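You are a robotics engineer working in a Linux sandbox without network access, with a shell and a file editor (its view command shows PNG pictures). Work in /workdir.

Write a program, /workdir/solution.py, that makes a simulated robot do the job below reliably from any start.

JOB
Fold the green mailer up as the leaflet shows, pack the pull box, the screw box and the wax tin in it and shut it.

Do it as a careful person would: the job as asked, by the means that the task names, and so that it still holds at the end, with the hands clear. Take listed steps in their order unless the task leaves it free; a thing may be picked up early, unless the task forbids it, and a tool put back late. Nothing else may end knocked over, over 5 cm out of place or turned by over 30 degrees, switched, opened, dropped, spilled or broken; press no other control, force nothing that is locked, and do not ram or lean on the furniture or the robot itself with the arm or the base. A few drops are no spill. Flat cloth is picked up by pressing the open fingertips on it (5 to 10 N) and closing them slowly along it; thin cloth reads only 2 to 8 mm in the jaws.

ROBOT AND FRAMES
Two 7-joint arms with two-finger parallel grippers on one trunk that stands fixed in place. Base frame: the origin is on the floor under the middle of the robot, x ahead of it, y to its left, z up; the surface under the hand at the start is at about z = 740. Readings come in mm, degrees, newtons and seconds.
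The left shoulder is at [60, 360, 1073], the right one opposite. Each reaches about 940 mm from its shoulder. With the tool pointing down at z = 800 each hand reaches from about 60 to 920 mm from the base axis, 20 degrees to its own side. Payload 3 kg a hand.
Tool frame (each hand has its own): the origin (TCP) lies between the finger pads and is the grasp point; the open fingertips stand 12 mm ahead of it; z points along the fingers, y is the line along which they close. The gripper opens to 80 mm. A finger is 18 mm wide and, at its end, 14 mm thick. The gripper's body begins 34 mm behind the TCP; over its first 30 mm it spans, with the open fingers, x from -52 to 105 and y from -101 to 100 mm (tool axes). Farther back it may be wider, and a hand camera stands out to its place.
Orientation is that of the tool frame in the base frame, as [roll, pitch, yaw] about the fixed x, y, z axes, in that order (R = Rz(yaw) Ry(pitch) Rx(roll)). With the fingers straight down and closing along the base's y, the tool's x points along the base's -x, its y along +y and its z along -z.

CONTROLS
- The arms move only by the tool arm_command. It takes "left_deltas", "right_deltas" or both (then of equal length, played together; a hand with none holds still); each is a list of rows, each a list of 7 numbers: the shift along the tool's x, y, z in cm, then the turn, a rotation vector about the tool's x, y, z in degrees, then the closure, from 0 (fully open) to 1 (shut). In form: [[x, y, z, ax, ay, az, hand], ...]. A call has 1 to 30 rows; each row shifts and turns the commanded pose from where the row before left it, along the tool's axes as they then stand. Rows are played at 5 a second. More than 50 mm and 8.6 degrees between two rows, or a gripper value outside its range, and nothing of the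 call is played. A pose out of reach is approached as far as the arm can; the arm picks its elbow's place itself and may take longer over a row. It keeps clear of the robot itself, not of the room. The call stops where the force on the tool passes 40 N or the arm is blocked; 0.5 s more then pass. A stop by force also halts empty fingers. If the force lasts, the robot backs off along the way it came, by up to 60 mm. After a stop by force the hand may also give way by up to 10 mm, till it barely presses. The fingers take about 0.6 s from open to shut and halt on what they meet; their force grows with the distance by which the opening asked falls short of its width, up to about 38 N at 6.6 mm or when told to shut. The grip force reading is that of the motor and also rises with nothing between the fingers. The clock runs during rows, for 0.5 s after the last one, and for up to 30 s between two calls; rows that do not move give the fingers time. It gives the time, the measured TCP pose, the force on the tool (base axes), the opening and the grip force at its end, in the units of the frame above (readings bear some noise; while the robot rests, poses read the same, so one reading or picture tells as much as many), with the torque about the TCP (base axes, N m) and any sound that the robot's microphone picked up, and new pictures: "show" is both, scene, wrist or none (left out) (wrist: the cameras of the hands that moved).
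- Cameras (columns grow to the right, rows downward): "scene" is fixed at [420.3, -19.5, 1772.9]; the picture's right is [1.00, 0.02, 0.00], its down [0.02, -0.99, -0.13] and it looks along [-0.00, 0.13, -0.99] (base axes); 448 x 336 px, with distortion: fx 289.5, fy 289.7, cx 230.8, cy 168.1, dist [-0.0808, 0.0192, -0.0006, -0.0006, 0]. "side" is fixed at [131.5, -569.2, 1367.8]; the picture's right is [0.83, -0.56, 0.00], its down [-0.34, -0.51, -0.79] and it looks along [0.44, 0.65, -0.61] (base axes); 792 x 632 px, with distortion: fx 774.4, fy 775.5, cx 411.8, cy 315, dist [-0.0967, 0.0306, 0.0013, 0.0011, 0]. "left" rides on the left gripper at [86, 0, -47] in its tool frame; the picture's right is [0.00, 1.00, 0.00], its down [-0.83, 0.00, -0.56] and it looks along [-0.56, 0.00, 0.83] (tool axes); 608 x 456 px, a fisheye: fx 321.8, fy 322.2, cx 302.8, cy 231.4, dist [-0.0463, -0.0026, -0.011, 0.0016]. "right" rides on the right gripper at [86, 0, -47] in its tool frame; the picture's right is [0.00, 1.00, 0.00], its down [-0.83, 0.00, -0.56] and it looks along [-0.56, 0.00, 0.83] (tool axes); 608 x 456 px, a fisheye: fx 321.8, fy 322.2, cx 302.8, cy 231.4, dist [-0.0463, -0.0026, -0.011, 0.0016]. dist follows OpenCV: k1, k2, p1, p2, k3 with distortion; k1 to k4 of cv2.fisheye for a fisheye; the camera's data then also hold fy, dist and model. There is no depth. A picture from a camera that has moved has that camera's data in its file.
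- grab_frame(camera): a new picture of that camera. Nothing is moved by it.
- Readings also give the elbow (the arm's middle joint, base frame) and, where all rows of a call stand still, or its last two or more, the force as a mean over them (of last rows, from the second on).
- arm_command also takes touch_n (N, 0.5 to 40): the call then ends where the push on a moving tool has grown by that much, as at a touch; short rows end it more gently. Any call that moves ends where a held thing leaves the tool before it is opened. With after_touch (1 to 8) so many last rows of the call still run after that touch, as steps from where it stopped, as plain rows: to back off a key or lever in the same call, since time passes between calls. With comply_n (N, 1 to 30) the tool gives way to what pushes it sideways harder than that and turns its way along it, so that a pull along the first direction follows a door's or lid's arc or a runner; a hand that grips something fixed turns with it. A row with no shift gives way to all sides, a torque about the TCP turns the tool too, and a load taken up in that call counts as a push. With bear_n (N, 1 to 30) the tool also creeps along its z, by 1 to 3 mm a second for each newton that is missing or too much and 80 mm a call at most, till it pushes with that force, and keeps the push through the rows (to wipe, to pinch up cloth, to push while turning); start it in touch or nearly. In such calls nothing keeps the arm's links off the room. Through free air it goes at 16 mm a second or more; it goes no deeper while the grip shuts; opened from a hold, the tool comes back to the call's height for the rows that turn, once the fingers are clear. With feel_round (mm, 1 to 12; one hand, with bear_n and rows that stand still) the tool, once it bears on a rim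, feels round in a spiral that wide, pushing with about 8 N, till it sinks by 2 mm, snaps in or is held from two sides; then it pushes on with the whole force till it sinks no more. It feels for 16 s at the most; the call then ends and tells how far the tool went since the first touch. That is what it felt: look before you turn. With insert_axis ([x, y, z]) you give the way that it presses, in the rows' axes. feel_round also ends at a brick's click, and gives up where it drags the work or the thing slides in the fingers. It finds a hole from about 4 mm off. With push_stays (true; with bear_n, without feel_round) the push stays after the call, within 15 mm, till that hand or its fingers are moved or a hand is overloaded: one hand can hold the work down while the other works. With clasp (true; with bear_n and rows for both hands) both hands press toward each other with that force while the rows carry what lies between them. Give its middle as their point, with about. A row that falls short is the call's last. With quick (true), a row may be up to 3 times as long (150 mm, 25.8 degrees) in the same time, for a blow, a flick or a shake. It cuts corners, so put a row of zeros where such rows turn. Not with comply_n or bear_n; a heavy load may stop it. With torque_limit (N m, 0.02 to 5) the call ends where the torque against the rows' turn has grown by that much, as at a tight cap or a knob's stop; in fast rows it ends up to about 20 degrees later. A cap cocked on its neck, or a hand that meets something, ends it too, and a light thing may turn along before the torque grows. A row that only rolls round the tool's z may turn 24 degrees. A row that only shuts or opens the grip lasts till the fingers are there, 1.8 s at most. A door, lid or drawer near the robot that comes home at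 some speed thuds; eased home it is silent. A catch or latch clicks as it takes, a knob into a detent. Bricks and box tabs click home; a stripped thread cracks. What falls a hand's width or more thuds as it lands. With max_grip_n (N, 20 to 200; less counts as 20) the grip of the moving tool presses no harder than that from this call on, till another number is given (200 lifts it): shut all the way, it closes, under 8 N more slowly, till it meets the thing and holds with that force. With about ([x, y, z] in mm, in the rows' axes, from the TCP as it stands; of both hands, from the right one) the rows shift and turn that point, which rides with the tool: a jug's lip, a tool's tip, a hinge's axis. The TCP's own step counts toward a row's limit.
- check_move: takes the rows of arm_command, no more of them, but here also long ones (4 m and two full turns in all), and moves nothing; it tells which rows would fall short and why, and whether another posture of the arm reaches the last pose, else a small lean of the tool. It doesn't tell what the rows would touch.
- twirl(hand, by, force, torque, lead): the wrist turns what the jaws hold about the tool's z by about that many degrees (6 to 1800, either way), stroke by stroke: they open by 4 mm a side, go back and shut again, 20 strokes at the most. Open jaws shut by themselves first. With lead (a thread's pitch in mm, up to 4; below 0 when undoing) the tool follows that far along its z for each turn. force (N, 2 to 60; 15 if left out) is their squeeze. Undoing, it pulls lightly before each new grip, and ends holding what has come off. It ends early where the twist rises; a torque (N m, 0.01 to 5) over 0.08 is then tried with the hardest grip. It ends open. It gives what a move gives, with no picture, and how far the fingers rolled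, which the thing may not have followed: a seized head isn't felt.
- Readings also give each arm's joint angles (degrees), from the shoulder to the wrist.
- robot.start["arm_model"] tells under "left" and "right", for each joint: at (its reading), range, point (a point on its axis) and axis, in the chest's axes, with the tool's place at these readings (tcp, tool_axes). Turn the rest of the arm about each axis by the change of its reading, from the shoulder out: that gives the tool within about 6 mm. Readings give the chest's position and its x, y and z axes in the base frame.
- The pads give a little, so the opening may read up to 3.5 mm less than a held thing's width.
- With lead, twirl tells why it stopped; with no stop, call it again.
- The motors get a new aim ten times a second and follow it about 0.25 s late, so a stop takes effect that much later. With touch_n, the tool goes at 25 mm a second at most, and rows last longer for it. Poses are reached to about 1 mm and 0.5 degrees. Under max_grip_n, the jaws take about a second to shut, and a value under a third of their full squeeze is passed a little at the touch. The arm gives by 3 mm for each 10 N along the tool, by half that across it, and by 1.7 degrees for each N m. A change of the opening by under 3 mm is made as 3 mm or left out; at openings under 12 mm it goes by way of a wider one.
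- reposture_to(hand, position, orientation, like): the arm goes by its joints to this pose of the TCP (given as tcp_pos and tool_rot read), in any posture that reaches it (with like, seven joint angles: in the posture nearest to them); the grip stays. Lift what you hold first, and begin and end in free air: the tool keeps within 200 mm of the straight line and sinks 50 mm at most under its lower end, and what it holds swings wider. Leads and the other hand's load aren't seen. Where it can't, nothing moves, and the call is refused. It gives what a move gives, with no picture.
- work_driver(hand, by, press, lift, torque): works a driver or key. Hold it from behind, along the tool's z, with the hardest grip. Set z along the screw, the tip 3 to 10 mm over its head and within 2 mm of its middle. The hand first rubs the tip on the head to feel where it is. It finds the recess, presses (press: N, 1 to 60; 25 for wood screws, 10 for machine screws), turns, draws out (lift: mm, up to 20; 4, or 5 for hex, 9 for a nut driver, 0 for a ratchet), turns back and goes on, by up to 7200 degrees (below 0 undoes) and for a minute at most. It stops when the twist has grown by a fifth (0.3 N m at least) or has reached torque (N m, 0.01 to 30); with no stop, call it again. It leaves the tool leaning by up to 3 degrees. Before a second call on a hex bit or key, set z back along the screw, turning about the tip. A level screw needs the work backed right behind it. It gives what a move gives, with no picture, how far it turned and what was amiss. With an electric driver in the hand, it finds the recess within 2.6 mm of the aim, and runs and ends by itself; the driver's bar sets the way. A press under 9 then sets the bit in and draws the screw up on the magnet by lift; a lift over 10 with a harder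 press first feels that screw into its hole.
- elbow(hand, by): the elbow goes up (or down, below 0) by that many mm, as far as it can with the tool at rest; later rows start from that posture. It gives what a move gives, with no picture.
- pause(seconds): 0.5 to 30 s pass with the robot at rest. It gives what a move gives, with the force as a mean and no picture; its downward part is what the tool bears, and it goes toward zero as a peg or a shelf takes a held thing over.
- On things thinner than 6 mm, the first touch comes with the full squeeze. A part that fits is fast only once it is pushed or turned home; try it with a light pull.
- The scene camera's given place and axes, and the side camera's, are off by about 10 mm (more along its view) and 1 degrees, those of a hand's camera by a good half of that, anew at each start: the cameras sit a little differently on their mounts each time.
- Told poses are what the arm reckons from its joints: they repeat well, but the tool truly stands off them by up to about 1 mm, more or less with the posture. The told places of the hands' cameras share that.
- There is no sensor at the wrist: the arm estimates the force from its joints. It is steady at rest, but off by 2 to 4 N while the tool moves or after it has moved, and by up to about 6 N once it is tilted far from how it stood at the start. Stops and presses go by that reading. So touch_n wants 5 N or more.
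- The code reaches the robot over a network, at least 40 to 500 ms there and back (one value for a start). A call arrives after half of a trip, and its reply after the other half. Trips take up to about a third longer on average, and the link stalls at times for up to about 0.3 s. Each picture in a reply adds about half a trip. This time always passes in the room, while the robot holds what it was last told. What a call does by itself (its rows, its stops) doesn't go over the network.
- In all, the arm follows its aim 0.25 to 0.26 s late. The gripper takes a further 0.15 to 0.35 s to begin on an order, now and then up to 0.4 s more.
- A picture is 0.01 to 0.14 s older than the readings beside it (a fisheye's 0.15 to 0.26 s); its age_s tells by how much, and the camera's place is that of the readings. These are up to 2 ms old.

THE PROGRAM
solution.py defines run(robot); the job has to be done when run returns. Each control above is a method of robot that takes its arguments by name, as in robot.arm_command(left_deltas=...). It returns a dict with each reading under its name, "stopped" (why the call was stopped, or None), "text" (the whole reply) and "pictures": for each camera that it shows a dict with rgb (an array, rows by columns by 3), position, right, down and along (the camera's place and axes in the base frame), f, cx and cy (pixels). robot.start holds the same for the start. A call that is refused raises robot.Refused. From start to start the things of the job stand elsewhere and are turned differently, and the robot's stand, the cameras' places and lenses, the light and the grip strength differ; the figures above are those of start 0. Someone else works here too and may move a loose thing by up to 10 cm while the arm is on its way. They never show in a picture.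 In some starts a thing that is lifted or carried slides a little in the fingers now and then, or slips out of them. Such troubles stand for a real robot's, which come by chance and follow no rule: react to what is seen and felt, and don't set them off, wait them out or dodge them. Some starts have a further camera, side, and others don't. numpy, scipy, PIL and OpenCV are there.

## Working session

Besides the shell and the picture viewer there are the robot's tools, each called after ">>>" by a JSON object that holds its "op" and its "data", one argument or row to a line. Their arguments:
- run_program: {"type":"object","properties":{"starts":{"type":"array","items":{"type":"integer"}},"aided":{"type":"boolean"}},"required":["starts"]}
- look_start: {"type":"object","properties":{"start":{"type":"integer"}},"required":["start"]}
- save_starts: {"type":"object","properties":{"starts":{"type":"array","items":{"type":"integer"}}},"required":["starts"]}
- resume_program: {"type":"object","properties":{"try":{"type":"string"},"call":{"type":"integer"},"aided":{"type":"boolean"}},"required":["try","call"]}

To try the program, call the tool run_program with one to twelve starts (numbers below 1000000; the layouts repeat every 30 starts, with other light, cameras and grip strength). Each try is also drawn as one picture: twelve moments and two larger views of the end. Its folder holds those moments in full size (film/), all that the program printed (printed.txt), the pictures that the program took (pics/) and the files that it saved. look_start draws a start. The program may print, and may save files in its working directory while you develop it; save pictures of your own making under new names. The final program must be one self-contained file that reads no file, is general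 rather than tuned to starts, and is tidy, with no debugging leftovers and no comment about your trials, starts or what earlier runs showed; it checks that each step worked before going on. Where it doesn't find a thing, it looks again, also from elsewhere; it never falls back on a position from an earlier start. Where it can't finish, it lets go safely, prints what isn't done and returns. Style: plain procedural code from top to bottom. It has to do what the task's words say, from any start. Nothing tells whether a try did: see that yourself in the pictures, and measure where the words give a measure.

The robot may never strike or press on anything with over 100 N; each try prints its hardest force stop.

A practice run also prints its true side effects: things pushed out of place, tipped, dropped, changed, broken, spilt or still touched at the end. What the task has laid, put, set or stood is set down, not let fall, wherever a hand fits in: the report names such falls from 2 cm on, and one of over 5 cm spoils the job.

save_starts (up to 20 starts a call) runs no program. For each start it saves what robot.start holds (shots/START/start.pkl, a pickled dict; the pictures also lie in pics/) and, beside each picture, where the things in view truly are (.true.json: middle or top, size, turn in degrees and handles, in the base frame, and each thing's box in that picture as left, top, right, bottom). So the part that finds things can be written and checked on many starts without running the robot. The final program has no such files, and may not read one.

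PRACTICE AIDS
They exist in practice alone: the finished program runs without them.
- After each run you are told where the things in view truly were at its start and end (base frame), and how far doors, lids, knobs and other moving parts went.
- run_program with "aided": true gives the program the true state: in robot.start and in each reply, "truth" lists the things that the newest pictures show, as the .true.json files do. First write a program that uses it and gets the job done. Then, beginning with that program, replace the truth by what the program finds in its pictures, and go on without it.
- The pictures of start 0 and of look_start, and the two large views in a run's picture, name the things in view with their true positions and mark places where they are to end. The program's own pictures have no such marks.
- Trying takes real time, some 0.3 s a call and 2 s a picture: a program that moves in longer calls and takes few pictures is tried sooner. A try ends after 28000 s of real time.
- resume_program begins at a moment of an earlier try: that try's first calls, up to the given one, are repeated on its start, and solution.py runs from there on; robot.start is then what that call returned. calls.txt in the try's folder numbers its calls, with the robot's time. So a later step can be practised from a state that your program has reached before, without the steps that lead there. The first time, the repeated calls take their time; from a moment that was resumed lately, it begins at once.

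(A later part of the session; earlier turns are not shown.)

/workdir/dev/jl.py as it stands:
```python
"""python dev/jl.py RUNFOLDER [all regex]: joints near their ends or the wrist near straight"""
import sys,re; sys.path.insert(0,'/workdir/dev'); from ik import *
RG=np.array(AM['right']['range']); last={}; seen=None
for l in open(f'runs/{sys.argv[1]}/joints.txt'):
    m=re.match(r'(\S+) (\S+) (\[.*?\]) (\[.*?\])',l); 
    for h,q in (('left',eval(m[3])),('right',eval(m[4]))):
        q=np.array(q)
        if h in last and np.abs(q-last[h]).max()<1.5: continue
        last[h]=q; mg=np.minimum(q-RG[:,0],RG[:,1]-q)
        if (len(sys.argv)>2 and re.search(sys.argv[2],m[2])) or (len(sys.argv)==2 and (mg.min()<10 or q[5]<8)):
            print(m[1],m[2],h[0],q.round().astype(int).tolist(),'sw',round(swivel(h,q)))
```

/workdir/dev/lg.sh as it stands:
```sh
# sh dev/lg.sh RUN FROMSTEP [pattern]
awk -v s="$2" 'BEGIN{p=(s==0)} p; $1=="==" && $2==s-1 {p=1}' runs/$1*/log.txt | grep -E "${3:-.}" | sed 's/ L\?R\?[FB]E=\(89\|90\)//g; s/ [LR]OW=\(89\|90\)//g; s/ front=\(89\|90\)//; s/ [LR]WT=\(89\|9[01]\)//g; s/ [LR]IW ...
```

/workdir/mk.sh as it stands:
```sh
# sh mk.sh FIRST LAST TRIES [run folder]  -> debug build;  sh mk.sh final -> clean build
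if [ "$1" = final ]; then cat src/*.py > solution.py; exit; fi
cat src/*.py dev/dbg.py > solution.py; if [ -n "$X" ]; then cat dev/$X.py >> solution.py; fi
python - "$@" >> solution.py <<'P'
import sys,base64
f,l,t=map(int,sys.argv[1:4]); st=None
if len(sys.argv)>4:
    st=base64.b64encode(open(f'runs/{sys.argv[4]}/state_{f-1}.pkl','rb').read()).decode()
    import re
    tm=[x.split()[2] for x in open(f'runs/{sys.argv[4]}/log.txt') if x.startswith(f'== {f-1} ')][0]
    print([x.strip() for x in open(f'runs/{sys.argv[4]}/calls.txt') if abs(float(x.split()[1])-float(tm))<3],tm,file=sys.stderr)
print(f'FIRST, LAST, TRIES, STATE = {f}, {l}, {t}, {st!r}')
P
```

```bash
cd /workdir; cat src/5_lid.py src/9_run.py; cat dev/x4.py; python dev/jl.py 071_start47
```

```text
# ---------------------------------------------------------------- the lid's wings and flap

def fold_wing(hand):
    """Pushes a wing of the upright lid far in while the other hand holds the front wall."""
    side, name, R = SIDE[hand], hand + ' wing', from_side(SIDE[hand], 65, 90)
    finger = (0, -22 * np.sign(R[2, 1]), 12)

    def push(angle):
        point = [56.5 - 42 * sind(angle), side * (82 + 42 * cosd(angle)), 125]
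        return touch(point, [cosd(angle), side * sind(angle), 0], rot(UP, side * np.interp(angle, [90, 150], [0, 15])) @ R, finger, (9, 7))

    look()
    if S['model'][name] > 78:
        return
    take_front_wall(OTHER[hand], 26)
    ready(hand, [70, 250 * side, 210], R, 30)
    go(hand, put([85, 200 * side, 125], R, finger), push(-25))
    go(hand, *map(push, [*range(0, 121, 15), 130, 140, 148, 155, 162]), step=8)
    rest(DWELL)
    go(hand, *map(push, range(140, 59, -15)), put([0, 220 * side, 150], R, finger), step=15)
    leave_front_wall(OTHER[hand])
    expect(**{name: 87})
    look()
    require(S['model'][name] > 78, f'the {name} does not stay folded')


def take_side_wall(y=0, lean=38):
    """The left hand pinches its side wall near the front, leaning clear of the lid, and slides the mailer to this y."""
    place, R = np.array([-29, 90, 52]), downward(180, -lean)
    ready('left', [-50, 170, 250], downward(180), 44)
    go('left', (place + [-28, 30, 70], None, None), (place + [-20, 0, 40], R, None))
    go('left', (place, R, None), step=15)
    grip('left', 0)
    require(holds_card('left', 3), 'the fingers missed the side wall')
    carry_to(S['work'], y, 'left', 4)
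    shift('left', [0, 0, -3], step=2)


def leave_side_wall():
    shift('left', [0, 0, 3])
    grip('left', 32)
    place = aim('left')[0]
    go('left', (place + [-20, 0, 27], None, None), (place + [-22, 55, 30], downward(180, -25), None),
       (place + [-15, 140, 55], downward(180), None), (place + [60, 200, 130], None, None), step=20)


def along_lid(angle):
    """The direction of a lid that has swung forward from upright by this angle."""
    return np.array([-sind(angle), 0, cosd(angle)])


def flap_crease(angle, v):
    return np.array([56.5, v, 60.5]) + 109.5 * along_lid(angle)


def fold_flap():
    """Holds the flap upright and carries it back and down, which creases the flap and leaves the lid wide open."""
    def hold(angle, reach=42):
        return flap_crease(angle, -35) + reach * UP, astride(90, -1), None

    look()
    if S['model']['lid'] < -50 and S['model']['flap'] > 45:
        return
    take_side_wall()
    ready('right', [20, -150, 280], astride(90, -1), 48)
    go('right', hold(0, 90), hold(0))
    grip('right', 0)
    require(holds_card('right'), 'the fingers missed the flap')
    go('right', *map(hold, range(-5, -111, -5)), step=10)
    rest(DWELL)
    go('right', *map(hold, range(-105, -59, 5)), step=10)
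    grip('right', 40)
    go('right', hold(-60, 110), ([60, -200, 260], None, None))
    leave_side_wall()
    expect(lid=-60, flap=60)
    look()
    require(S['model']['lid'] < -50 and S['model']['flap'] > 45, 'the lid does not stay open')


# ---------------------------------------------------------------- packing

FLOOR_U, FLOOR_V = np.arange(-54, 55), np.arange(-83, 84)


def mark_contents(view):
    """A map of the mailer's floor, rows along v and columns along u, that marks whatever is not green card."""
    origin, turn = mailer_frame()
    points = np.dstack([*np.meshgrid(FLOOR_U, FLOOR_V), np.full((len(FLOOR_V), len(FLOOR_U)), 24)])
    tone = sample(view['tone'], project(view, origin + points @ turn.T, S['model']))
    soft = cv2.GaussianBlur(tone, (0, 0), 1.5)
    marks = np.uint8(((tone[..., 1] < 0.45) | (soft[..., 2] < -0.22)) & (soft[..., 0] > -1.3))
    outlines, _ = cv2.findContours(marks, cv2.RETR_EXTERNAL, cv2.CHAIN_APPROX_SIMPLE)
    return cv2.morphologyEx(cv2.fillPoly(marks, outlines, 1), cv2.MORPH_OPEN, np.ones((11, 11)), borderValue=0) > 0


def contents(hand):
    """Looks into the mailer from straight above."""
    make_way(OTHER[hand])
    rise(hand, 215)
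    go(hand, ([55, 0, 215], downward(180), 80))
    views = photograph(hand)
    require(fit(views), 'the mailer does not look as it should')
    return mark_contents(views[0])


def free_until(v, span):
    """The u up to which the floor is free, from the front wall on, in a lane of this span."""
    lane = S['contents'][np.abs(FLOOR_V - v) < span / 2].any(0)
    return FLOOR_U[lane.argmax() if lane.any() else -1]


def bring_in(hand, name, span, R, place):
    """Carries a thing low to the mailer's side and lifts it over the wall to above a place (u, v)."""
    low, high = THINGS[name][2] + 25, THINGS[name][2] + 76
    beside = (125 + THINGS[name][0] / 2) * SIDE[hand]
    S['things'][name] = None
    go(hand, ([place[0], 1.15 * beside, low], R, None), ([place[0], beside, high], R, None), ([*place, high], R, None), step=25)
    require(holds(hand, span), f'the {name} slipped out')


def slide_mailer(y):
    """Moves the open mailer sideways."""
    make_way('right')
    take_side_wall(y, 0)
    shift('left', [0, 0, 3])
    grip('left', 32)
    shift('left', [0, 0, 40], step=10)
    look()


def make_room(name, span):
    """Parts a thing from the mailer or from the others, if the hand has no room to close on this span of it."""
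    hand = nearer_hand(name)
    if room_to_grasp(name, *choose_grasp(name, hand, [span])) > 5:
        return
    y = S['things'][name][1]
    if abs(y - S['model']['y']) < 230:
        slide_mailer(y - 240 * SIDE[hand])
    else:
        set_aside(name)


def lay_across(name, span):
    """Sets the long box down across the middle of the floor, with the hand leaning clear of the lid."""
    hand = pick(name, [span])[0]
    bring_in(hand, name, span, rot(ACROSS, -10) @ downward(90 * SIDE[hand]), (0, 0))
    go(hand, ([0, 0, 75], None, None), ([6, 0, 41], None, None), step=8)
    grip(hand, span + 6)
    go(hand, ([0, 0, 75], None, None), ([-20, 0, 140], None, None), step=10)
    return hand, False


def lay_in_front(name, span):
    """Sets a small thing before the long box, out of the flap's way; without room there it goes on top."""
    length, breadth, height = THINGS[name]
    hand = pick(name, [span])[0]
    lanes = [side * (54.5 - length / 2) for side in (-SIDE[hand], SIDE[hand])]
    places = [(min(free_until(v, length - 8), 5) - breadth / 2 - 1.5, v, 3) for v in lanes if free_until(v, length - 8) - breadth > -52]
    u, v, ground = places[0] if places else (26, -lanes[0], 30)
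    bring_in(hand, name, span, downward(180), (u, 0.8 * v))
    go(hand, ([u, 0.85 * v, height + 44], None, None), ([u, v, ground + height + 12.5], None, None), step=7)
    shift(hand, [3, 0, 0])
    grip(hand, span + 5.5)
    shift(hand, [0, 0, 40], [-10, 0, 120], step=10)
    return hand, not places


def pack(name, span, lay):
    """Packs a thing, held by this span, unless it is seen to lie inside already."""
    def gained(marks):
        return marks.sum() > S['contents'].sum() + 500

    look()
    marks = contents('right') if S['things'][name] is None else S['contents']
    if not gained(marks):
        make_room(name, span)
        hand, stacked = lay(name, span)
        marks = contents(hand)
        require(stacked or gained(marks), f'the {name} is not seen inside')
    if abs(S['model']['y']) > 25:
        slide_mailer(0)
    S['contents'] = marks


def slide_to_back():
    """Pushes the long box against the back wall with both fingers."""
    look()
    S['contents'] = contents('left')
    start = max(free_until(0, 90) - 14, -43)
    require(free_until(0, 90) > start + 8, 'there is no room for the fingers before the pull box')
    go('left', ([start, 0, 140], downward(180), 48), ([start, 0, 70], None, None))
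    go('left', ([start, 0, 33], None, None), step=8)
    go('left', ([3, 0, 33], None, None), ([-8, 0, 33], None, None), step=4)
    go('left', ([-20, 0, 140], None, None))
    S['contents'] = contents('left')
    require(free_until(0, 90) > -2, 'the pull box does not lie at the back wall')


# ---------------------------------------------------------------- shutting

def tuck_lid_in():
    """One right finger swings the lid over by its flap and tucks the flap in; the other presses the lid home."""
    upright = astride(90, -1)

    def push_flap(lid, flap, pitch):
        R, heel = rot(ACROSS, -pitch) @ upright, 14 * (lid + flap - 90 < pitch)
        point = flap_crease(lid, -35) + (30 + heel) * along_lid(lid + flap) + 1.5 * along_lid(lid + flap - 90)
        return put(point, R, (0, 21 + heel, 12), 42)

    def swing_lid(angles, span, pitches):
        go('right', *[push_flap(angle, 88, np.interp(angle, span, pitches)) for angle in angles], step=8)

    def press_lid(lid, opening=80):
        point = flap_crease(lid, -35) - 31 * along_lid(lid) + 1.5 * along_lid(lid - 90)
        return put(point, rot(ACROSS, -np.interp(lid, [68, 90], [22, 10])) @ upright, (0, -opening / 2, 12), opening)

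    lid = S['model']['lid']
    start = push_flap(lid, S['model']['flap'] - 25, -15)
    take_side_wall()
    ready('right', [100, -170, 280], start[1], 42)
    go('right', (start[0] + 70 * UP, None, None), start)
    go('right', push_flap(lid, 60, -15), push_flap(lid + 2, 75, -15), step=6)
    swing_lid(np.linspace(lid + 8, 15, 11), [-30, 18], [-15, 0])
    leave_side_wall()
    swing_lid([22, 29, 36, 42, 48], [18, 48], [0, 15])
    backstop = downward(180, 45)
    ready('left', [90, 260, 200], backstop, 80)
    go('left', put([100, 150, 90], backstop, (9, 0, 12)), put([85, 20, 52], backstop, (9, 0, 12)))
    go('left', put([57.5, 20, 52], backstop, (9, 0, 12)), step=4)
    go('right', *[push_flap(lid, flap, np.interp(lid, [48, 64], [15, 22]))
                  for lid, flap in ((52, 99), (56, 109), (60, 112), (64, 112), (68, 106))], step=3)
    go('right', *[press_lid(68, opening) for opening in range(44, 81, 6)], *map(press_lid, (76, 84, 90, 93)), step=3)
    rest(DWELL)
    shift('left', [28, 0, 0], [40, 230, 70])
    shift('right', [0, 0, 12], step=3)
    shift('right', [0, 0, 70], [50, -150, 160])
    expect(lid=90)
    expect(flap=90, left_wing=90, right_wing=90, loose=False)


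def shut_lid():
    """Shuts the open lid, then sees from low on both sides that it stays down."""
    look()
    if S['model']['lid'] < 5:
        tuck_lid_in()
    for hand in HANDS:
        stand_by(hand, 0, 260, 180)
    require(fit(photograph(*HANDS)) and S['model']['lid'] > 81, 'the lid does not stay shut')


# ---------------------------------------------------------------- the job

STEPS = [
    ('find the mailer', survey, ()),
    ('clear the space round it', clear_space, ()),
    ('lay it square', square_blank, ()),
    ('raise the back wall', bend_back_wall, ()),
    ('raise the front wall', bend_front_wall, ()),
    ('fold the left side', fold_side, ('left',)),
    ('fold the right side', fold_side, ('right',)),
    ('fold the right wing', fold_wing, ('right',)),
    ('fold the left wing', fold_wing, ('left',)),
    ('fold the flap', fold_flap, ()),
    ('pack the pull box', pack, ('pull box', 48, lay_across)),
    ('slide it to the back', slide_to_back, ()),
    ('pack the screw box', pack, ('screw box', 56, lay_in_front)),
    ('pack the wax tin', pack, ('wax tin', 49, lay_in_front)),
    ('shut the lid', shut_lid, ())]


def begin(robot):
    S.clear()
    S.update(robot=robot, reading=robot.start, views=None, clicks=0, loose=[], things=dict.fromkeys(THINGS))
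    S['contents'] = np.zeros((len(FLOOR_V), len(FLOOR_U)), bool)
    S['aim'] = {hand: (*measured(hand), float(np.clip(width(hand), 0, 80))) for hand in HANDS}
    S['model'] = dict.fromkeys(['x', 'y', 'yaw', *PANELS, *((hand, k) for hand in HANDS for k in range(6))], 0.0)


def run(robot):
    begin(robot)
    for number, (title, step, arguments) in enumerate(STEPS):
        for attempt in range(8 if step in (clear_space, pack) else 3):
            S['attempt'] = attempt
            try:
                step(*arguments)
                break
            except (Setback, robot.Refused) as problem:
                print(f'Could not {title}: {problem}')
                withdraw()
        else:
            print('Not done: ' + ', '.join(title for title, _, _ in STEPS[number:]))
            return
    print('The mailer is folded, packed and shut.')

_bring = bring_in
DROPPED = set()
def bring_in(hand, name, span, R, place):
    if name in DROPPED: return _bring(hand, name, span, R, place)
    DROPPED.add(name); S['things'][name] = None
    L, B, H = THINGS[name]
    R2 = downward(180) if name == 'pull box' else downward(90 * SIDE[hand]) if name == 'wax tin' else R
    go(hand, ([0, 260 * SIDE[hand], H + 25], R2, None), step=25)
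    if name == 'screw box':
        go(hand, ([-10, 150 * SIDE[hand], H + 40], R2, None), step=15)
    else:
        go(hand, ([-10, (135 if name == 'pull box' else 125) * SIDE[hand], H + 40], R2, None), step=15)
    grip(hand, min(80, span + 8))
    raise Setback('forced drop')
884.1 pick:709 l [-11, 19, 0, 155, 0, 6, -11] sw 0
947.1 pick:709 r [-10, 22, -4, 153, 16, 6, -29] sw -2
```

```bash
cd /workdir; X=x4 sh mk.sh 10 14 3 064_start13
```

```text
['355 935.3 s arm_command', '356 936.6 s pause', '357 936.9 s grab_frame', '358 937.3 s grab_frame', '359 939.5 s reposture_to'] 936.6
```

>>> {"op": "resume_program", "data": {
  "try": "064_start13",
  "call": 358
}}

```text
start 13: the program ran to its end; ended at 1584 s after 337 calls; force stops 0; side effects: none; picture: runs/072_start13/film.png
truly, at the start (base frame, mm): green mailer middle [383.0, -53.0, 741.0], turned -120.0 degrees; pull box middle [515.0, 230.0, 753.0], turned 38.0 degrees; green mailer inside top [387.0, -54.0, 743.0], turned -120.0 degrees; screw box middle [454.0, -373.0, 748.0], turned -109.0 degrees; wax tin middle [529.0, -337.0, 749.0], turned -79.0 degrees; green mailer left inner wall middle [477.0, 111.0, 741.0], turned to 0.0 degrees (shut 90.0, open 0.0); green mailer left wall top middle [461.0, 83.0, 741.0], turned to 0.0 degrees (shut 90.0, open 0.0); green mailer right lid wing middle [480.0, -228.0, 741.0], turned to 0.0 degrees (shut 90.0, open 0.0); green mailer left outer wall middle [445.0, 54.0, 741.0], turned to -0.0 degrees (shut 90.0, open 0.0); green mailer left back ear middle [514.0, 5.0, 741.0], turned to 0.0 degrees (shut 90.0, open 0.0); green mailer tuck flap middle [601.0, -178.0, 741.0], turned to -0.0 degrees (shut 90.0, open 0.0); green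 mailer left front ear middle [367.0, 89.0, 741.0], turned to -0.0 degrees (shut 90.0, open 0.0); green mailer lid middle [531.0, -137.0, 741.0], turned to -0.0 degrees (shut 90.0, open 0.0); green mailer left lid wing middle [584.0, -48.0, 741.0], turned to 0.0 degrees (shut 90.0, open 0.0); green mailer right back ear middle [400.0, -194.0, 741.0], turned to 0.0 degrees (shut 90.0, open 0.0); green mailer back wall middle [458.0, -95.0, 741.0], turned to -0.0 degrees (shut 90.0, open 0.0)
truly, at the end (base frame, mm): green mailer middle [448.0, -2.0, 741.0], turned -89.0 degrees; pull box middle [479.0, 1.0, 756.0], turned -90.0 degrees; green mailer inside top [452.0, -2.0, 743.0], turned -89.0 degrees; screw box middle [436.0, 24.0, 751.0], turned -89.0 degrees; green mailer right wall top middle [449.0, -92.0, 800.0], turned to 92.9 degrees (shut 90.0, open 0.0); green mailer left wall top middle [448.0, 88.0, 801.0], turned to 86.1 degrees (shut 90.0, open 0.0); green mailer right outer wall middle [449.0, -96.0, 771.0], turned to 89.5 degrees (shut 90.0, open 0.0); green mailer left outer wall middle [447.0, 91.0, 771.0], turned to 89.5 degrees (shut 90.0, open 0.0); green mailer right lid wing middle [450.0, -84.0, 776.0], turned to 89.0 degrees (shut 90.0, open 0.0); green mailer right inner wall middle [449.0, -88.0, 771.0], turned to 86.4 degrees (shut 90.0, open 0.0); green mailer left inner wall middle [448.0, 84.0, 772.0], turned to 93.2 degrees (shut 90.0, open 0.0); green mailer left lid wing middle [448.0, 80.0, 777.0], turned to 89.0 degrees (shut 90.0, open 0.0); green mailer lid middle [449.0, -2.0, 798.0], turned to 91.4 degrees (shut 90.0, open 0.0); green mailer tuck flap middle [395.0, -3.0, 770.0], turned to 88.2 degrees (shut 90.0, open 0.0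); green mailer back wall middle [504.0, -2.0, 771.0], turned to 91.1 degrees (shut 90.0, open 0.0); green mailer front wall middle [392.0, -3.0, 771.0], turned to 89.3 degrees (shut 90.0, open 0.0)
truly, parts that move: green mailer left inner wall turns from 90 (shut) to 0 (open) degrees: 0 at the start, 0 to 93.8 on the way, 93.2 at the end; green mailer left wall top turns from 90 (shut) to 0 (open) degrees: 0 at the start, 0 to 92.1 on the way, 86.1 at the end; green mailer right lid wing turns from 90 (shut) to 0 (open) degrees: 0 at the start, 0 to 89 on the way, 89 at the end; green mailer left outer wall turns from 90 (shut) to 0 (open) degrees: -0 at the start, -0 to 90 on the way, 89.5 at the end; green mailer left back ear turns from 90 (shut) to 0 (open) degrees: 0 at the start, 0 to 89.5 on the way, 89.5 at the end; green mailer tuck flap turns from 90 (shut) to 0 (open) degrees: -0 at the start, -0 to 104.1 on the way, 88.2 at the end; green mailer left front ear turns from 90 (shut) to 0 (open) degrees: -0 at the start, -0 to 89.6 on the way, 89.5 at the end; green mailer lid turns from 90 (shut) to 0 (open) degrees: -0 at the start, -59.6 to 91.4 on the way, 91.4 at the end
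Could not pack the pull box: forced drop
Could not pack the screw box: forced drop
Could not pack the wax tin: forced drop
ok
```

```bash
cd /workdir; sh dev/lg.sh 072_start13 10 "slide_mailer|set_aside|==|Could" | head -40; cp solution.py dev/last_dbg.py; sh mk.sh final; python -c "import ast;ast.parse(open('solution.py').read())"; wc -l solution.py
```

```text
1361 solution.py
```

View /workdir/runs/072_start13/film.png

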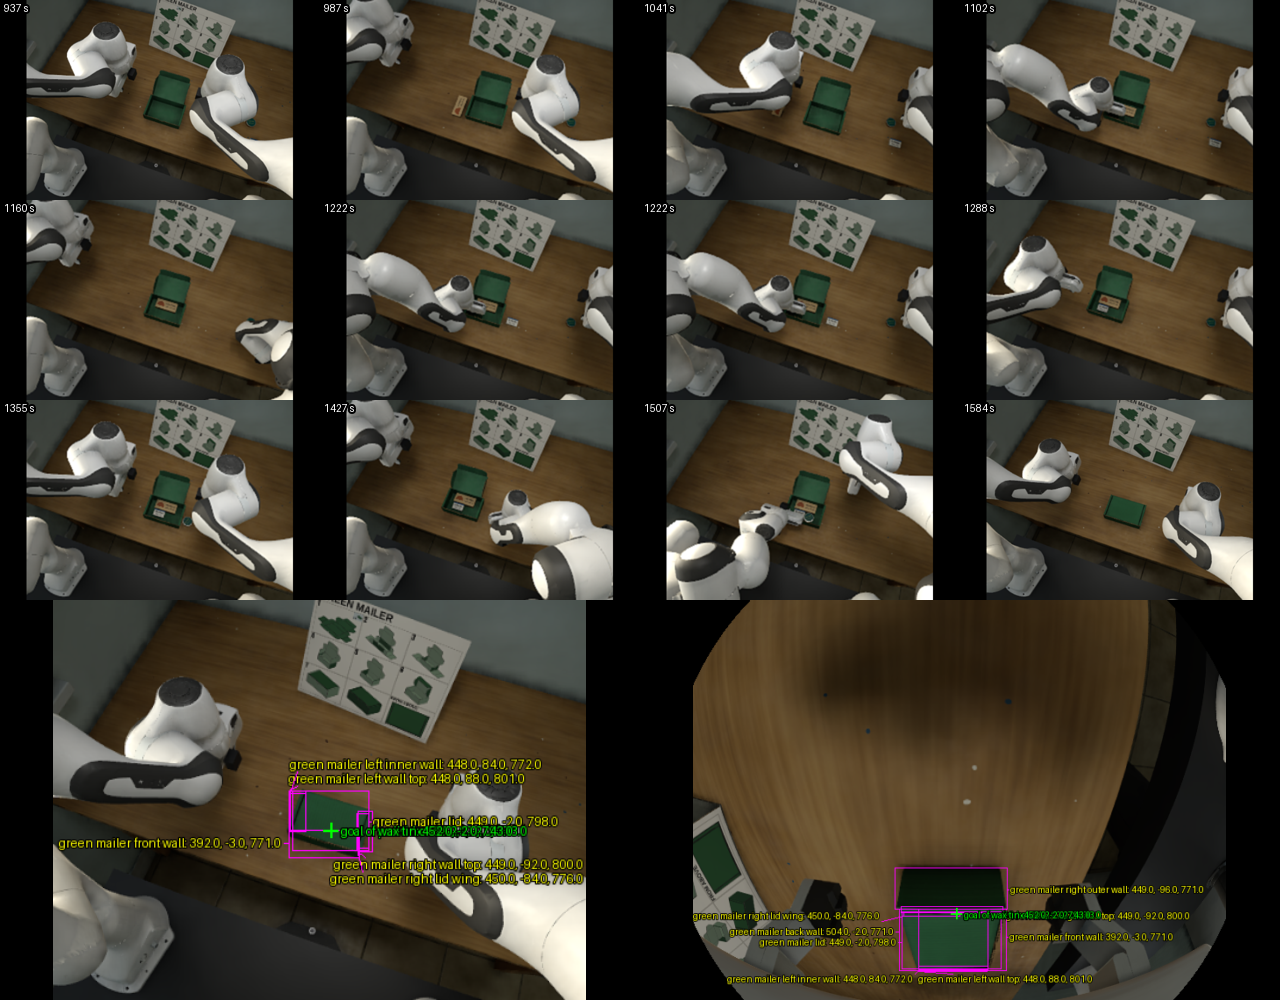

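>>> {"op": "run_program", "data": {
  "starts": [63,65,67,68,69,70,71,72,73,74,75,79]
}}

```text
start 63: the program ran to its end; ended at 348 s after 186 calls; force stops 1, the hardest at 40 N; side effects: none; picture: runs/073_start63/film.png
truly, at the start (base frame, mm): green mailer middle [380.0, 25.0, 741.0], turned -63.0 degrees; pull box middle [516.0, 303.0, 753.0], turned 109.0 degrees; green mailer inside top [384.0, 27.0, 743.0], turned -63.0 degrees; screw box middle [409.0, -283.0, 748.0], turned -119.0 degrees; wax tin middle [553.0, -294.0, 749.0], turned -89.0 degrees; green mailer lid middle [533.0, 101.0, 741.0], turned to -0.0 degrees (shut 90.0, open 0.0); green mailer left lid wing middle [487.0, 194.0, 741.0], turned to 0.0 degrees (shut 90.0, open 0.0); green mailer back wall middle [457.0, 63.0, 741.0], turned to -0.0 degrees (shut 90.0, open 0.0); green mailer tuck flap middle [605.0, 137.0, 741.0], turned to -0.0 degrees (shut 90.0, open 0.0); green mailer left back ear middle [405.0, 165.0, 741.0], turned to 0.0 degrees (shut 90.0, open 0.0); green mailer right lid wing middle [580.0, 9.0, 741.0], turned to 0.0 degrees (shut 90.0, open 0.0); green mailer right inner wall middle [464.0, -144.0, 741.0], turned to 0.0 degrees (shut 90.0, open 0.0); green mailer right back ear middle [507.0, -40.0, 741.0], turned to 0.0 degrees (shut 90.0, open 0.0); green mailer left outer wall middle [325.0, 135.0, 741.0], turned to -0.0 degrees (shut 90.0, open 0.0); green mailer left wall top middle [310.0, 164.0, 741.0], turned to 0.0 degrees (shut 90.0, open 0.0); green mailer right wall top middle [450.0, -115.0, 741.0], turned to 0.0 degrees (shut 90.0, open 0.0)
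truly, at the end (base frame, mm): green mailer middle [432.0, 2.0, 741.0], turned -89.0 degrees; pull box middle [520.0, 439.0, 753.0], turned 179.0 degrees; green mailer inside top [436.0, 2.0, 743.0], turned -89.0 degrees; screw box middle [440.0, -440.0, 748.0], turned -90.0 degrees; wax tin middle [560.0, -439.0, 749.0], turned -89.0 degrees; green mailer left lid wing middle [523.0, 108.0, 850.0], turned to 0.3 degrees (shut 90.0, open 0.0); green mailer right lid wing middle [528.0, -100.0, 850.0], turned to 0.2 degrees (shut 90.0, open 0.0); green mailer left inner wall middle [428.0, 190.0, 742.0], turned to -0.0 degrees (shut 90.0, open 0.0); green mailer right inner wall middle [436.0, -186.0, 742.0], turned to -0.0 degrees (shut 90.0, open 0.0); green mailer left back ear middle [495.0, 118.0, 768.0], turned to 0.2 degrees (shut 90.0, open 0.0); green mailer left wall top middle [428.0, 158.0, 742.0], turned to -0.0 degrees (shut 90.0, open 0.0); green mailer right wall top middle [435.0, -154.0, 742.0], turned to 0.0 degrees (shut 90.0, open 0.0); green mailer right back ear middle [500.0, -111.0, 768.0], turned to 0.1 degrees (shut 90.0, open 0.0); green mailer tuck flap middle [550.0, 5.0, 926.0], turned to 0.7 degrees (shut 90.0, open 0.0); green mailer left outer wall middle [429.0, 125.0, 742.0], turned to 0.1 degrees (shut 90.0, open 0.0); green mailer right outer wall middle [434.0, -121.0, 742.0], turned to 0.2 degrees (shut 90.0, open 0.0)
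truly, parts that move: green mailer lid turns from 90 (shut) to 0 (open) degrees: -0 at the start, -0 to 7.7 on the way, 0.4 at the end; green mailer left lid wing turns from 90 (shut) to 0 (open) degrees: 0 at the start, 0 to 0.3 on the way, 0.3 at the end; green mailer back wall turns from 90 (shut) to 0 (open) degrees: -0 at the start, -0 to 138.2 on the way, 71 at the end; green mailer tuck flap turns from 90 (shut) to 0 (open) degrees: -0 at the start, -0 to 0.8 on the way, 0.7 at the end; green mailer left back ear turns from 90 (shut) to 0 (open) degrees: 0 at the start, 0 to 0.3 on the way, 0.2 at the end; green mailer right lid wing turns from 90 (shut) to 0 (open) degrees: 0 at the start, 0 to 0.2 on the way, 0.2 at the end; green mailer right inner wall turns from 90 (shut) to 0 (open) degrees: 0 at the start, 0 to 0 on the way, -0 at the end; green mailer right back ear turns from 90 (shut) to 0 (open) degrees: 0 at the start, -0.7 to 0.2 on the way, 0.1 at the end
Could not raise the back wall: stopped in row 11 (right hand): the force on the tool passed its limit at 40 N (the readings are from after the stop); the commanded pose is now the measured one
Could not raise the back wall: the mailer does not look as it should
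Could not raise the back wall: the mailer does not look as it should
Not done: raise the back wall, raise the front wall, fold the left side, fold the right side, fold the right wing, fold the left wing, fold the flap, pack the pull box, slide it to the back, pack the screw box, pack the wax tin, shut the lid

start 65: the program ran to its end; ended at 1173 s after 482 calls; force stops 0; side effects: none; picture: runs/073_start65/film.png
truly, at the start (base frame, mm): green mailer middle [530.0, 64.0, 741.0], turned -91.0 degrees; pull box middle [689.0, 394.0, 753.0], turned 155.0 degrees; green mailer inside top [534.0, 63.0, 743.0], turned -91.0 degrees; screw box middle [587.0, -278.0, 748.0], turned -101.0 degrees; wax tin middle [677.0, -294.0, 749.0], turned -102.0 degrees; green mailer left wall top middle [533.0, 219.0, 741.0], turned to 0.0 degrees (shut 90.0, open 0.0); green mailer left inner wall middle [534.0, 252.0, 741.0], turned to 0.0 degrees (shut 90.0, open 0.0); green mailer left outer wall middle [533.0, 186.0, 741.0], turned to -0.0 degrees (shut 90.0, open 0.0); green mailer left front ear middle [448.0, 180.0, 741.0], turned to -0.0 degrees (shut 90.0, open 0.0); green mailer right inner wall middle [527.0, -125.0, 741.0], turned to 0.0 degrees (shut 90.0, open 0.0); green mailer right wall top middle [528.0, -92.0, 741.0], turned to 0.0 degrees (shut 90.0, open 0.0); green mailer right outer wall middle [528.0, -59.0, 741.0], turned to -0.0 degrees (shut 90.0, open 0.0); green mailer left back ear middle [617.0, 177.0, 741.0], turned to 0.0 degrees (shut 90.0, open 0.0); green mailer right back ear middle [613.0, -53.0, 741.0], turned to 0.0 degrees (shut 90.0, open 0.0); green mailer front wall middle [445.0, 65.0, 741.0], turned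 to 0.0 degrees (shut 90.0, open 0.0); green mailer right front ear middle [444.0, -50.0, 741.0], turned to -0.0 degrees (shut 90.0, open 0.0)
truly, at the end (base frame, mm): green mailer middle [487.0, -2.0, 741.0], turned -90.0 degrees; pull box middle [517.0, -4.0, 756.0], turned 90.0 degrees; green mailer inside top [491.0, -2.0, 743.0], turned -90.0 degrees; screw box middle [474.0, 24.0, 751.0], turned -90.0 degrees; wax tin middle [466.0, -35.0, 752.0], turned -132.0 degrees; green mailer right wall top middle [487.0, -92.0, 800.0], turned to 92.7 degrees (shut 90.0, open 0.0); green mailer left wall top middle [487.0, 88.0, 800.0], turned to 91.1 degrees (shut 90.0, open 0.0); green mailer right outer wall middle [487.0, -96.0, 771.0], turned to 89.5 degrees (shut 90.0, open 0.0); green mailer left outer wall middle [487.0, 91.0, 771.0], turned to 89.5 degrees (shut 90.0, open 0.0); green mailer right lid wing middle [488.0, -85.0, 776.0], turned to 89.0 degrees (shut 90.0, open 0.0); green mailer right inner wall middle [487.0, -89.0, 771.0], turned to 86.6 degrees (shut 90.0, open 0.0); green mailer right back ear middle [518.0, -92.0, 769.0], turned to 89.5 degrees (shut 90.0, open 0.0); green mailer right front ear middle [455.0, -92.0, 770.0], turned to 89.5 degrees (shut 90.0, open 0.0); green mailer left lid wing middle [487.0, 80.0, 777.0], turned to 89.0 degrees (shut 90.0, open 0.0); green mailer left inner wall middle [487.0, 84.0, 771.0], turned to 88.3 degrees (shut 90.0, open 0.0); green mailer left back ear middle [518.0, 88.0, 769.0], turned to 89.5 degrees (shut 90.0, open 0.0)
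truly, parts that move: green mailer left wall top turns from 90 (shut) to 0 (open) degrees: 0 at the start, -1 to 98.1 on the way, 91.1 at the end; green mailer left inner wall turns from 90 (shut) to 0 (open) degrees: 0 at the start, -0.7 to 108.5 on the way, 88.3 at the end; green mailer left outer wall turns from 90 (shut) to 0 (open) degrees: -0 at the start, -0.9 to 90.4 on the way, 89.5 at the end; green mailer left front ear turns from 90 (shut) to 0 (open) degrees: -0 at the start, -40.1 to 146.8 on the way, 89.5 at the end; green mailer right inner wall turns from 90 (shut) to 0 (open) degrees: 0 at the start, 0 to 109.3 on the way, 86.6 at the end; green mailer right wall top turns from 90 (shut) to 0 (open) degrees: 0 at the start, 0 to 98.1 on the way, 92.7 at the end; green mailer right outer wall turns from 90 (shut) to 0 (open) degrees: -0 at the start, -2.1 to 90.4 on the way, 89.5 at the end; green mailer left back ear turns from 90 (shut) to 0 (open) degrees: 0 at the start, 0 to 135.2 on the way, 89.5 at the end
The mailer is folded, packed and shut.

start 67: the program ran to its end; ended at 1156 s after 505 calls; force stops 0; side effects: none; picture: runs/073_start67/film.png
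truly, at the start (base frame, mm): green mailer middle [447.0, 101.0, 741.0], turned -78.0 degrees; pull box middle [537.0, 494.0, 753.0], turned 164.0 degrees; green mailer inside top [451.0, 101.0, 743.0], turned -78.0 degrees; screw box middle [440.0, -199.0, 748.0], turned -87.0 degrees; wax tin middle [578.0, -189.0, 749.0], turned -92.0 degrees; green mailer right inner wall middle [486.0, -84.0, 741.0], turned to 0.0 degrees (shut 90.0, open 0.0); green mailer right wall top middle [479.0, -52.0, 741.0], turned to 0.0 degrees (shut 90.0, open 0.0); green mailer right back ear middle [553.0, 6.0, 741.0], turned to 0.0 degrees (shut 90.0, open 0.0); green mailer right lid wing middle [636.0, 34.0, 741.0], turned to 0.0 degrees (shut 90.0, open 0.0); green mailer right outer wall middle [472.0, -20.0, 741.0], turned to -0.0 degrees (shut 90.0, open 0.0); green mailer left back ear middle [506.0, 230.0, 741.0], turned to 0.0 degrees (shut 90.0, open 0.0); green mailer left lid wing middle [593.0, 237.0, 741.0], turned to 0.0 degrees (shut 90.0, open 0.0); green mailer left wall top middle [415.0, 253.0, 741.0], turned to 0.0 degrees (shut 90.0, open 0.0); green mailer left inner wall middle [408.0, 285.0, 741.0], turned to 0.0 degrees (shut 90.0, open 0.0); green mailer left outer wall middle [422.0, 221.0, 741.0], turned to -0.0 degrees (shut 90.0, open 0.0); green mailer right front ear middle [388.0, -29.0, 741.0], turned to -0.0 degrees (shut 90.0, open 0.0)
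truly, at the end (base frame, mm): green mailer middle [449.0, -1.0, 741.0], turned -89.0 degrees; pull box middle [479.0, 0.0, 756.0], turned 90.0 degrees; green mailer inside top [453.0, -1.0, 743.0], turned -89.0 degrees; screw box middle [436.0, 27.0, 751.0], turned -90.0 degrees; wax tin middle [428.0, -32.0, 752.0], turned -116.0 degrees; green mailer right wall top middle [450.0, -91.0, 800.0], turned to 92.9 degrees (shut 90.0, open 0.0); green mailer left wall top middle [448.0, 89.0, 800.0], turned to 90.5 degrees (shut 90.0, open 0.0); green mailer right outer wall middle [450.0, -95.0, 771.0], turned to 89.5 degrees (shut 90.0, open 0.0); green mailer left outer wall middle [448.0, 92.0, 771.0], turned to 89.5 degrees (shut 90.0, open 0.0); green mailer right lid wing middle [451.0, -84.0, 776.0], turned to 89.0 degrees (shut 90.0, open 0.0); green mailer right front ear middle [418.0, -92.0, 770.0], turned to 89.5 degrees (shut 90.0, open 0.0); green mailer right inner wall middle [450.0, -88.0, 771.0], turned to 86.4 degrees (shut 90.0, open 0.0); green mailer right back ear middle [481.0, -91.0, 769.0], turned to 89.5 degrees (shut 90.0, open 0.0); green mailer left lid wing middle [449.0, 81.0, 777.0], turned to 89.0 degrees (shut 90.0, open 0.0); green mailer left inner wall middle [448.0, 85.0, 771.0], turned to 88.8 degrees (shut 90.0, open 0.0); green mailer left back ear middle [479.0, 89.0, 769.0], turned to 89.5 degrees (shut 90.0, open 0.0)
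truly, parts that move: green mailer right inner wall turns from 90 (shut) to 0 (open) degrees: 0 at the start, -0.6 to 105 on the way, 86.4 at the end; green mailer right wall top turns from 90 (shut) to 0 (open) degrees: 0 at the start, -0.8 to 98.1 on the way, 92.9 at the end; green mailer right back ear turns from 90 (shut) to 0 (open) degrees: 0 at the start, -0.5 to 147.2 on the way, 89.5 at the end; green mailer right lid wing turns from 90 (shut) to 0 (open) degrees: 0 at the start, 0 to 147.4 on the way, 89 at the end; green mailer right outer wall turns from 90 (shut) to 0 (open) degrees: -0 at the start, -2.3 to 90.4 on the way, 89.5 at the end; green mailer left back ear turns from 90 (shut) to 0 (open) degrees: 0 at the start, 0 to 135.6 on the way, 89.5 at the end; green mailer left lid wing turns from 90 (shut) to 0 (open) degrees: 0 at the start, 0 to 148 on the way, 89 at the end; green mailer left wall top turns from 90 (shut) to 0 (open) degrees: 0 at the start, 0 to 98.7 on the way, 90.5 at the end
Could not clear the space round it: stopped in row 8 (right hand): the held thing left the tool; the commanded pose is now the measured one
Could not clear the space round it: the fingers missed the screw box
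The mailer is folded, packed and shut.

start 68: the program ran to its end; ended at 1189 s after 524 calls; force stops 1, the hardest at 40 N; side effects: none; picture: runs/073_start68/film.png
truly, at the start (base frame, mm): green mailer middle [382.0, -23.0, 741.0], turned -127.0 degrees; pull box middle [504.0, 282.0, 753.0], turned -158.0 degrees; green mailer inside top [385.0, -25.0, 743.0], turned -127.0 degrees; screw box middle [437.0, -303.0, 748.0], turned -69.0 degrees; wax tin middle [553.0, -327.0, 749.0], turned -75.0 degrees; green mailer left inner wall middle [494.0, 128.0, 741.0], turned to 0.0 degrees (shut 90.0, open 0.0); green mailer left back ear middle [518.0, 19.0, 741.0], turned to 0.0 degrees (shut 90.0, open 0.0); green mailer left wall top middle [475.0, 103.0, 741.0], turned to 0.0 degrees (shut 90.0, open 0.0); green mailer left outer wall middle [455.0, 76.0, 741.0], turned to -0.0 degrees (shut 90.0, open 0.0); green mailer left lid wing middle [581.0, -41.0, 741.0], turned to 0.0 degrees (shut 90.0, open 0.0); green mailer right lid wing middle [458.0, -208.0, 741.0], turned to 0.0 degrees (shut 90.0, open 0.0); green mailer left front ear middle [382.0, 120.0, 741.0], turned to -0.0 degrees (shut 90.0, open 0.0); mailer leaflet middle [833.0, -71.0, 873.0], turned -92.0 degrees; green mailer back wall middle [451.0, -74.0, 741.0], turned to -0.0 degrees (shut 90.0, open 0.0); green mailer right back ear middle [382.0, -165.0, 741.0], turned to 0.0 degrees (shut 90.0, open 0.0); green mailer tuck flap middle [584.0, -172.0, 741.0], turned to -0.0 degrees (shut 90.0, open 0.0)
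truly, at the end (base frame, mm): green mailer middle [448.0, -1.0, 741.0], turned -90.0 degrees; pull box middle [478.0, -1.0, 756.0], turned 90.0 degrees; green mailer inside top [452.0, -1.0, 743.0], turned -90.0 degrees; screw box middle [433.0, 27.0, 751.0], turned -90.0 degrees; wax tin middle [428.0, -32.0, 752.0], turned -105.0 degrees; green mailer right wall top middle [448.0, -91.0, 800.0], turned to 92.8 degrees (shut 90.0, open 0.0); green mailer left wall top middle [447.0, 89.0, 800.0], turned to 90.8 degrees (shut 90.0, open 0.0); green mailer right outer wall middle [448.0, -95.0, 771.0], turned to 89.5 degrees (shut 90.0, open 0.0); green mailer left outer wall middle [447.0, 93.0, 771.0], turned to 89.5 degrees (shut 90.0, open 0.0); green mailer right lid wing middle [449.0, -83.0, 776.0], turned to 89.0 degrees (shut 90.0, open 0.0); green mailer right inner wall middle [448.0, -87.0, 771.0], turned to 86.5 degrees (shut 90.0, open 0.0); green mailer right front ear middle [416.0, -91.0, 770.0], turned to 89.5 degrees (shut 90.0, open 0.0); green mailer right back ear middle [479.0, -91.0, 769.0], turned to 89.5 degrees (shut 90.0, open 0.0); green mailer left lid wing middle [448.0, 81.0, 777.0], turned to 89.0 degrees (shut 90.0, open 0.0); green mailer left inner wall middle [447.0, 85.0, 771.0], turned to 88.5 degrees (shut 90.0, open 0.0); green mailer left back ear middle [478.0, 89.0, 769.0], turned to 89.5 degrees (shut 90.0, open 0.0)
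truly, parts that move: green mailer left inner wall turns from 90 (shut) to 0 (open) degrees: 0 at the start, 0 to 108.4 on the way, 88.5 at the end; green mailer left back ear turns from 90 (shut) to 0 (open) degrees: 0 at the start, 0 to 135.8 on the way, 89.5 at the end; green mailer left wall top turns from 90 (shut) to 0 (open) degrees: 0 at the start, 0 to 98 on the way, 90.8 at the end; green mailer left outer wall turns from 90 (shut) to 0 (open) degrees: -0 at the start, -0 to 90.5 on the way, 89.5 at the end; green mailer left lid wing turns from 90 (shut) to 0 (open) degrees: 0 at the start, 0 to 147.1 on the way, 89 at the end; green mailer right lid wing turns from 90 (shut) to 0 (open) degrees: 0 at the start, 0 to 149.5 on the way, 89 at the end; green mailer left front ear turns from 90 (shut) to 0 (open) degrees: -0 at the start, -47.8 to 144.7 on the way, 89.5 at the end; green mailer back wall turns from 90 (shut) to 0 (open) degrees: -0 at the start, -0 to 137.7 on the way, 91.1 at the end
Could not clear the space round it: stopped in row 5 (left hand): the force on the tool changed by as much as was asked; the commanded pose now lies on the row's line, as far along as the tool got
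Could not raise the front wall: stopped in row 9 (left hand): the force on the tool passed its limit at 40 N (the readings are from after the stop); the commanded pose is now the measured one
The right hand could not leave: out of reach
The mailer is folded, packed and shut.

start 69: the program ran to its end; ended at 332 s after 169 calls; force stops 1, the hardest at 40 N; side effects: none; picture: runs/073_start69/film.png
truly, at the start (base frame, mm): green mailer middle [381.0, 79.0, 741.0], turned -118.0 degrees; pull box middle [496.0, 419.0, 753.0], turned -63.0 degrees; green mailer inside top [385.0, 77.0, 743.0], turned -118.0 degrees; screw box middle [425.0, -209.0, 748.0], turned -102.0 degrees; wax tin middle [503.0, -251.0, 749.0], turned -99.0 degrees; green mailer tuck flap middle [603.0, -39.0, 741.0], turned to -0.0 degrees (shut 90.0, open 0.0); green mailer right lid wing middle [484.0, -93.0, 741.0], turned to 0.0 degrees (shut 90.0, open 0.0); mailer leaflet middle [820.0, -5.0, 873.0], turned -93.0 degrees; green mailer lid middle [532.0, -1.0, 741.0], turned to -0.0 degrees (shut 90.0, open 0.0); green mailer left inner wall middle [470.0, 245.0, 741.0], turned to 0.0 degrees (shut 90.0, open 0.0); green mailer left wall top middle [454.0, 217.0, 741.0], turned to 0.0 degrees (shut 90.0, open 0.0); green mailer right back ear middle [402.0, -62.0, 741.0], turned to 0.0 degrees (shut 90.0, open 0.0); green mailer left back ear middle [510.0, 141.0, 741.0], turned to 0.0 degrees (shut 90.0, open 0.0); green mailer left outer wall middle [439.0, 188.0, 741.0], turned to -0.0 degrees (shut 90.0, open 0.0); green mailer back wall middle [458.0, 39.0, 741.0], turned to -0.0 degrees (shut 90.0, open 0.0); green mailer left lid wing middle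 [581.0, 90.0, 741.0], turned to 0.0 degrees (shut 90.0, open 0.0)
truly, at the end (base frame, mm): green mailer middle [440.0, 1.0, 741.0], turned -89.0 degrees; pull box middle [496.0, 419.0, 753.0], turned -63.0 degrees; green mailer inside top [444.0, 1.0, 743.0], turned -89.0 degrees; screw box middle [620.0, -440.0, 748.0], turned -90.0 degrees; wax tin middle [499.0, -441.0, 749.0], turned -99.0 degrees; green mailer left lid wing middle [531.0, 106.0, 851.0], turned to 0.3 degrees (shut 90.0, open 0.0); green mailer right lid wing middle [535.0, -101.0, 851.0], turned to 0.2 degrees (shut 90.0, open 0.0); green mailer right inner wall middle [444.0, -188.0, 742.0], turned to -0.0 degrees (shut 90.0, open 0.0); green mailer left inner wall middle [436.0, 189.0, 742.0], turned to -0.0 degrees (shut 90.0, open 0.0); green mailer right wall top middle [444.0, -155.0, 742.0], turned to -0.0 degrees (shut 90.0, open 0.0); green mailer left back ear middle [503.0, 117.0, 768.0], turned to 0.1 degrees (shut 90.0, open 0.0); green mailer left wall top middle [437.0, 156.0, 742.0], turned to 0.0 degrees (shut 90.0, open 0.0); green mailer right back ear middle [508.0, -113.0, 768.0], turned to 0.1 degrees (shut 90.0, open 0.0); green mailer tuck flap middle [557.0, 3.0, 927.0], turned to 1.1 degrees (shut 90.0, open 0.0); green mailer right outer wall middle [443.0, -122.0, 742.0], turned to 0.1 degrees (shut 90.0, open 0.0); green mailer left outer wall middle [438.0, 123.0, 742.0], turned to 0.2 degrees (shut 90.0, open 0.0)
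truly, parts that move: green mailer tuck flap turns from 90 (shut) to 0 (open) degrees: -0 at the start, -0 to 1.1 on the way, 1.1 at the end; green mailer right lid wing turns from 90 (shut) to 0 (open) degrees: 0 at the start, 0 to 0.2 on the way, 0.2 at the end; green mailer lid turns from 90 (shut) to 0 (open) degrees: -0 at the start, -0 to 8.2 on the way, 0.4 at the end; green mailer left inner wall turns from 90 (shut) to 0 (open) degrees: 0 at the start, 0 to 0 on the way, -0 at the end; green mailer left wall top turns from 90 (shut) to 0 (open) degrees: 0 at the start, 0 to 0 on the way, 0 at the end; green mailer right back ear turns from 90 (shut) to 0 (open) degrees: 0 at the start, -0.7 to 0.7 on the way, 0.1 at the end; green mailer left back ear turns from 90 (shut) to 0 (open) degrees: 0 at the start, 0 to 0.2 on the way, 0.1 at the end; green mailer left outer wall turns from 90 (shut) to 0 (open) degrees: -0 at the start, -0 to 1.9 on the way, 0.2 at the end
Could not raise the back wall: stopped in row 11 (right hand): the force on the tool passed its limit at 40 N (the readings are from after the stop); the commanded pose is now the measured one
Could not raise the back wall: the mailer does not look as it should
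Could not raise the back wall: the mailer does not look as it should
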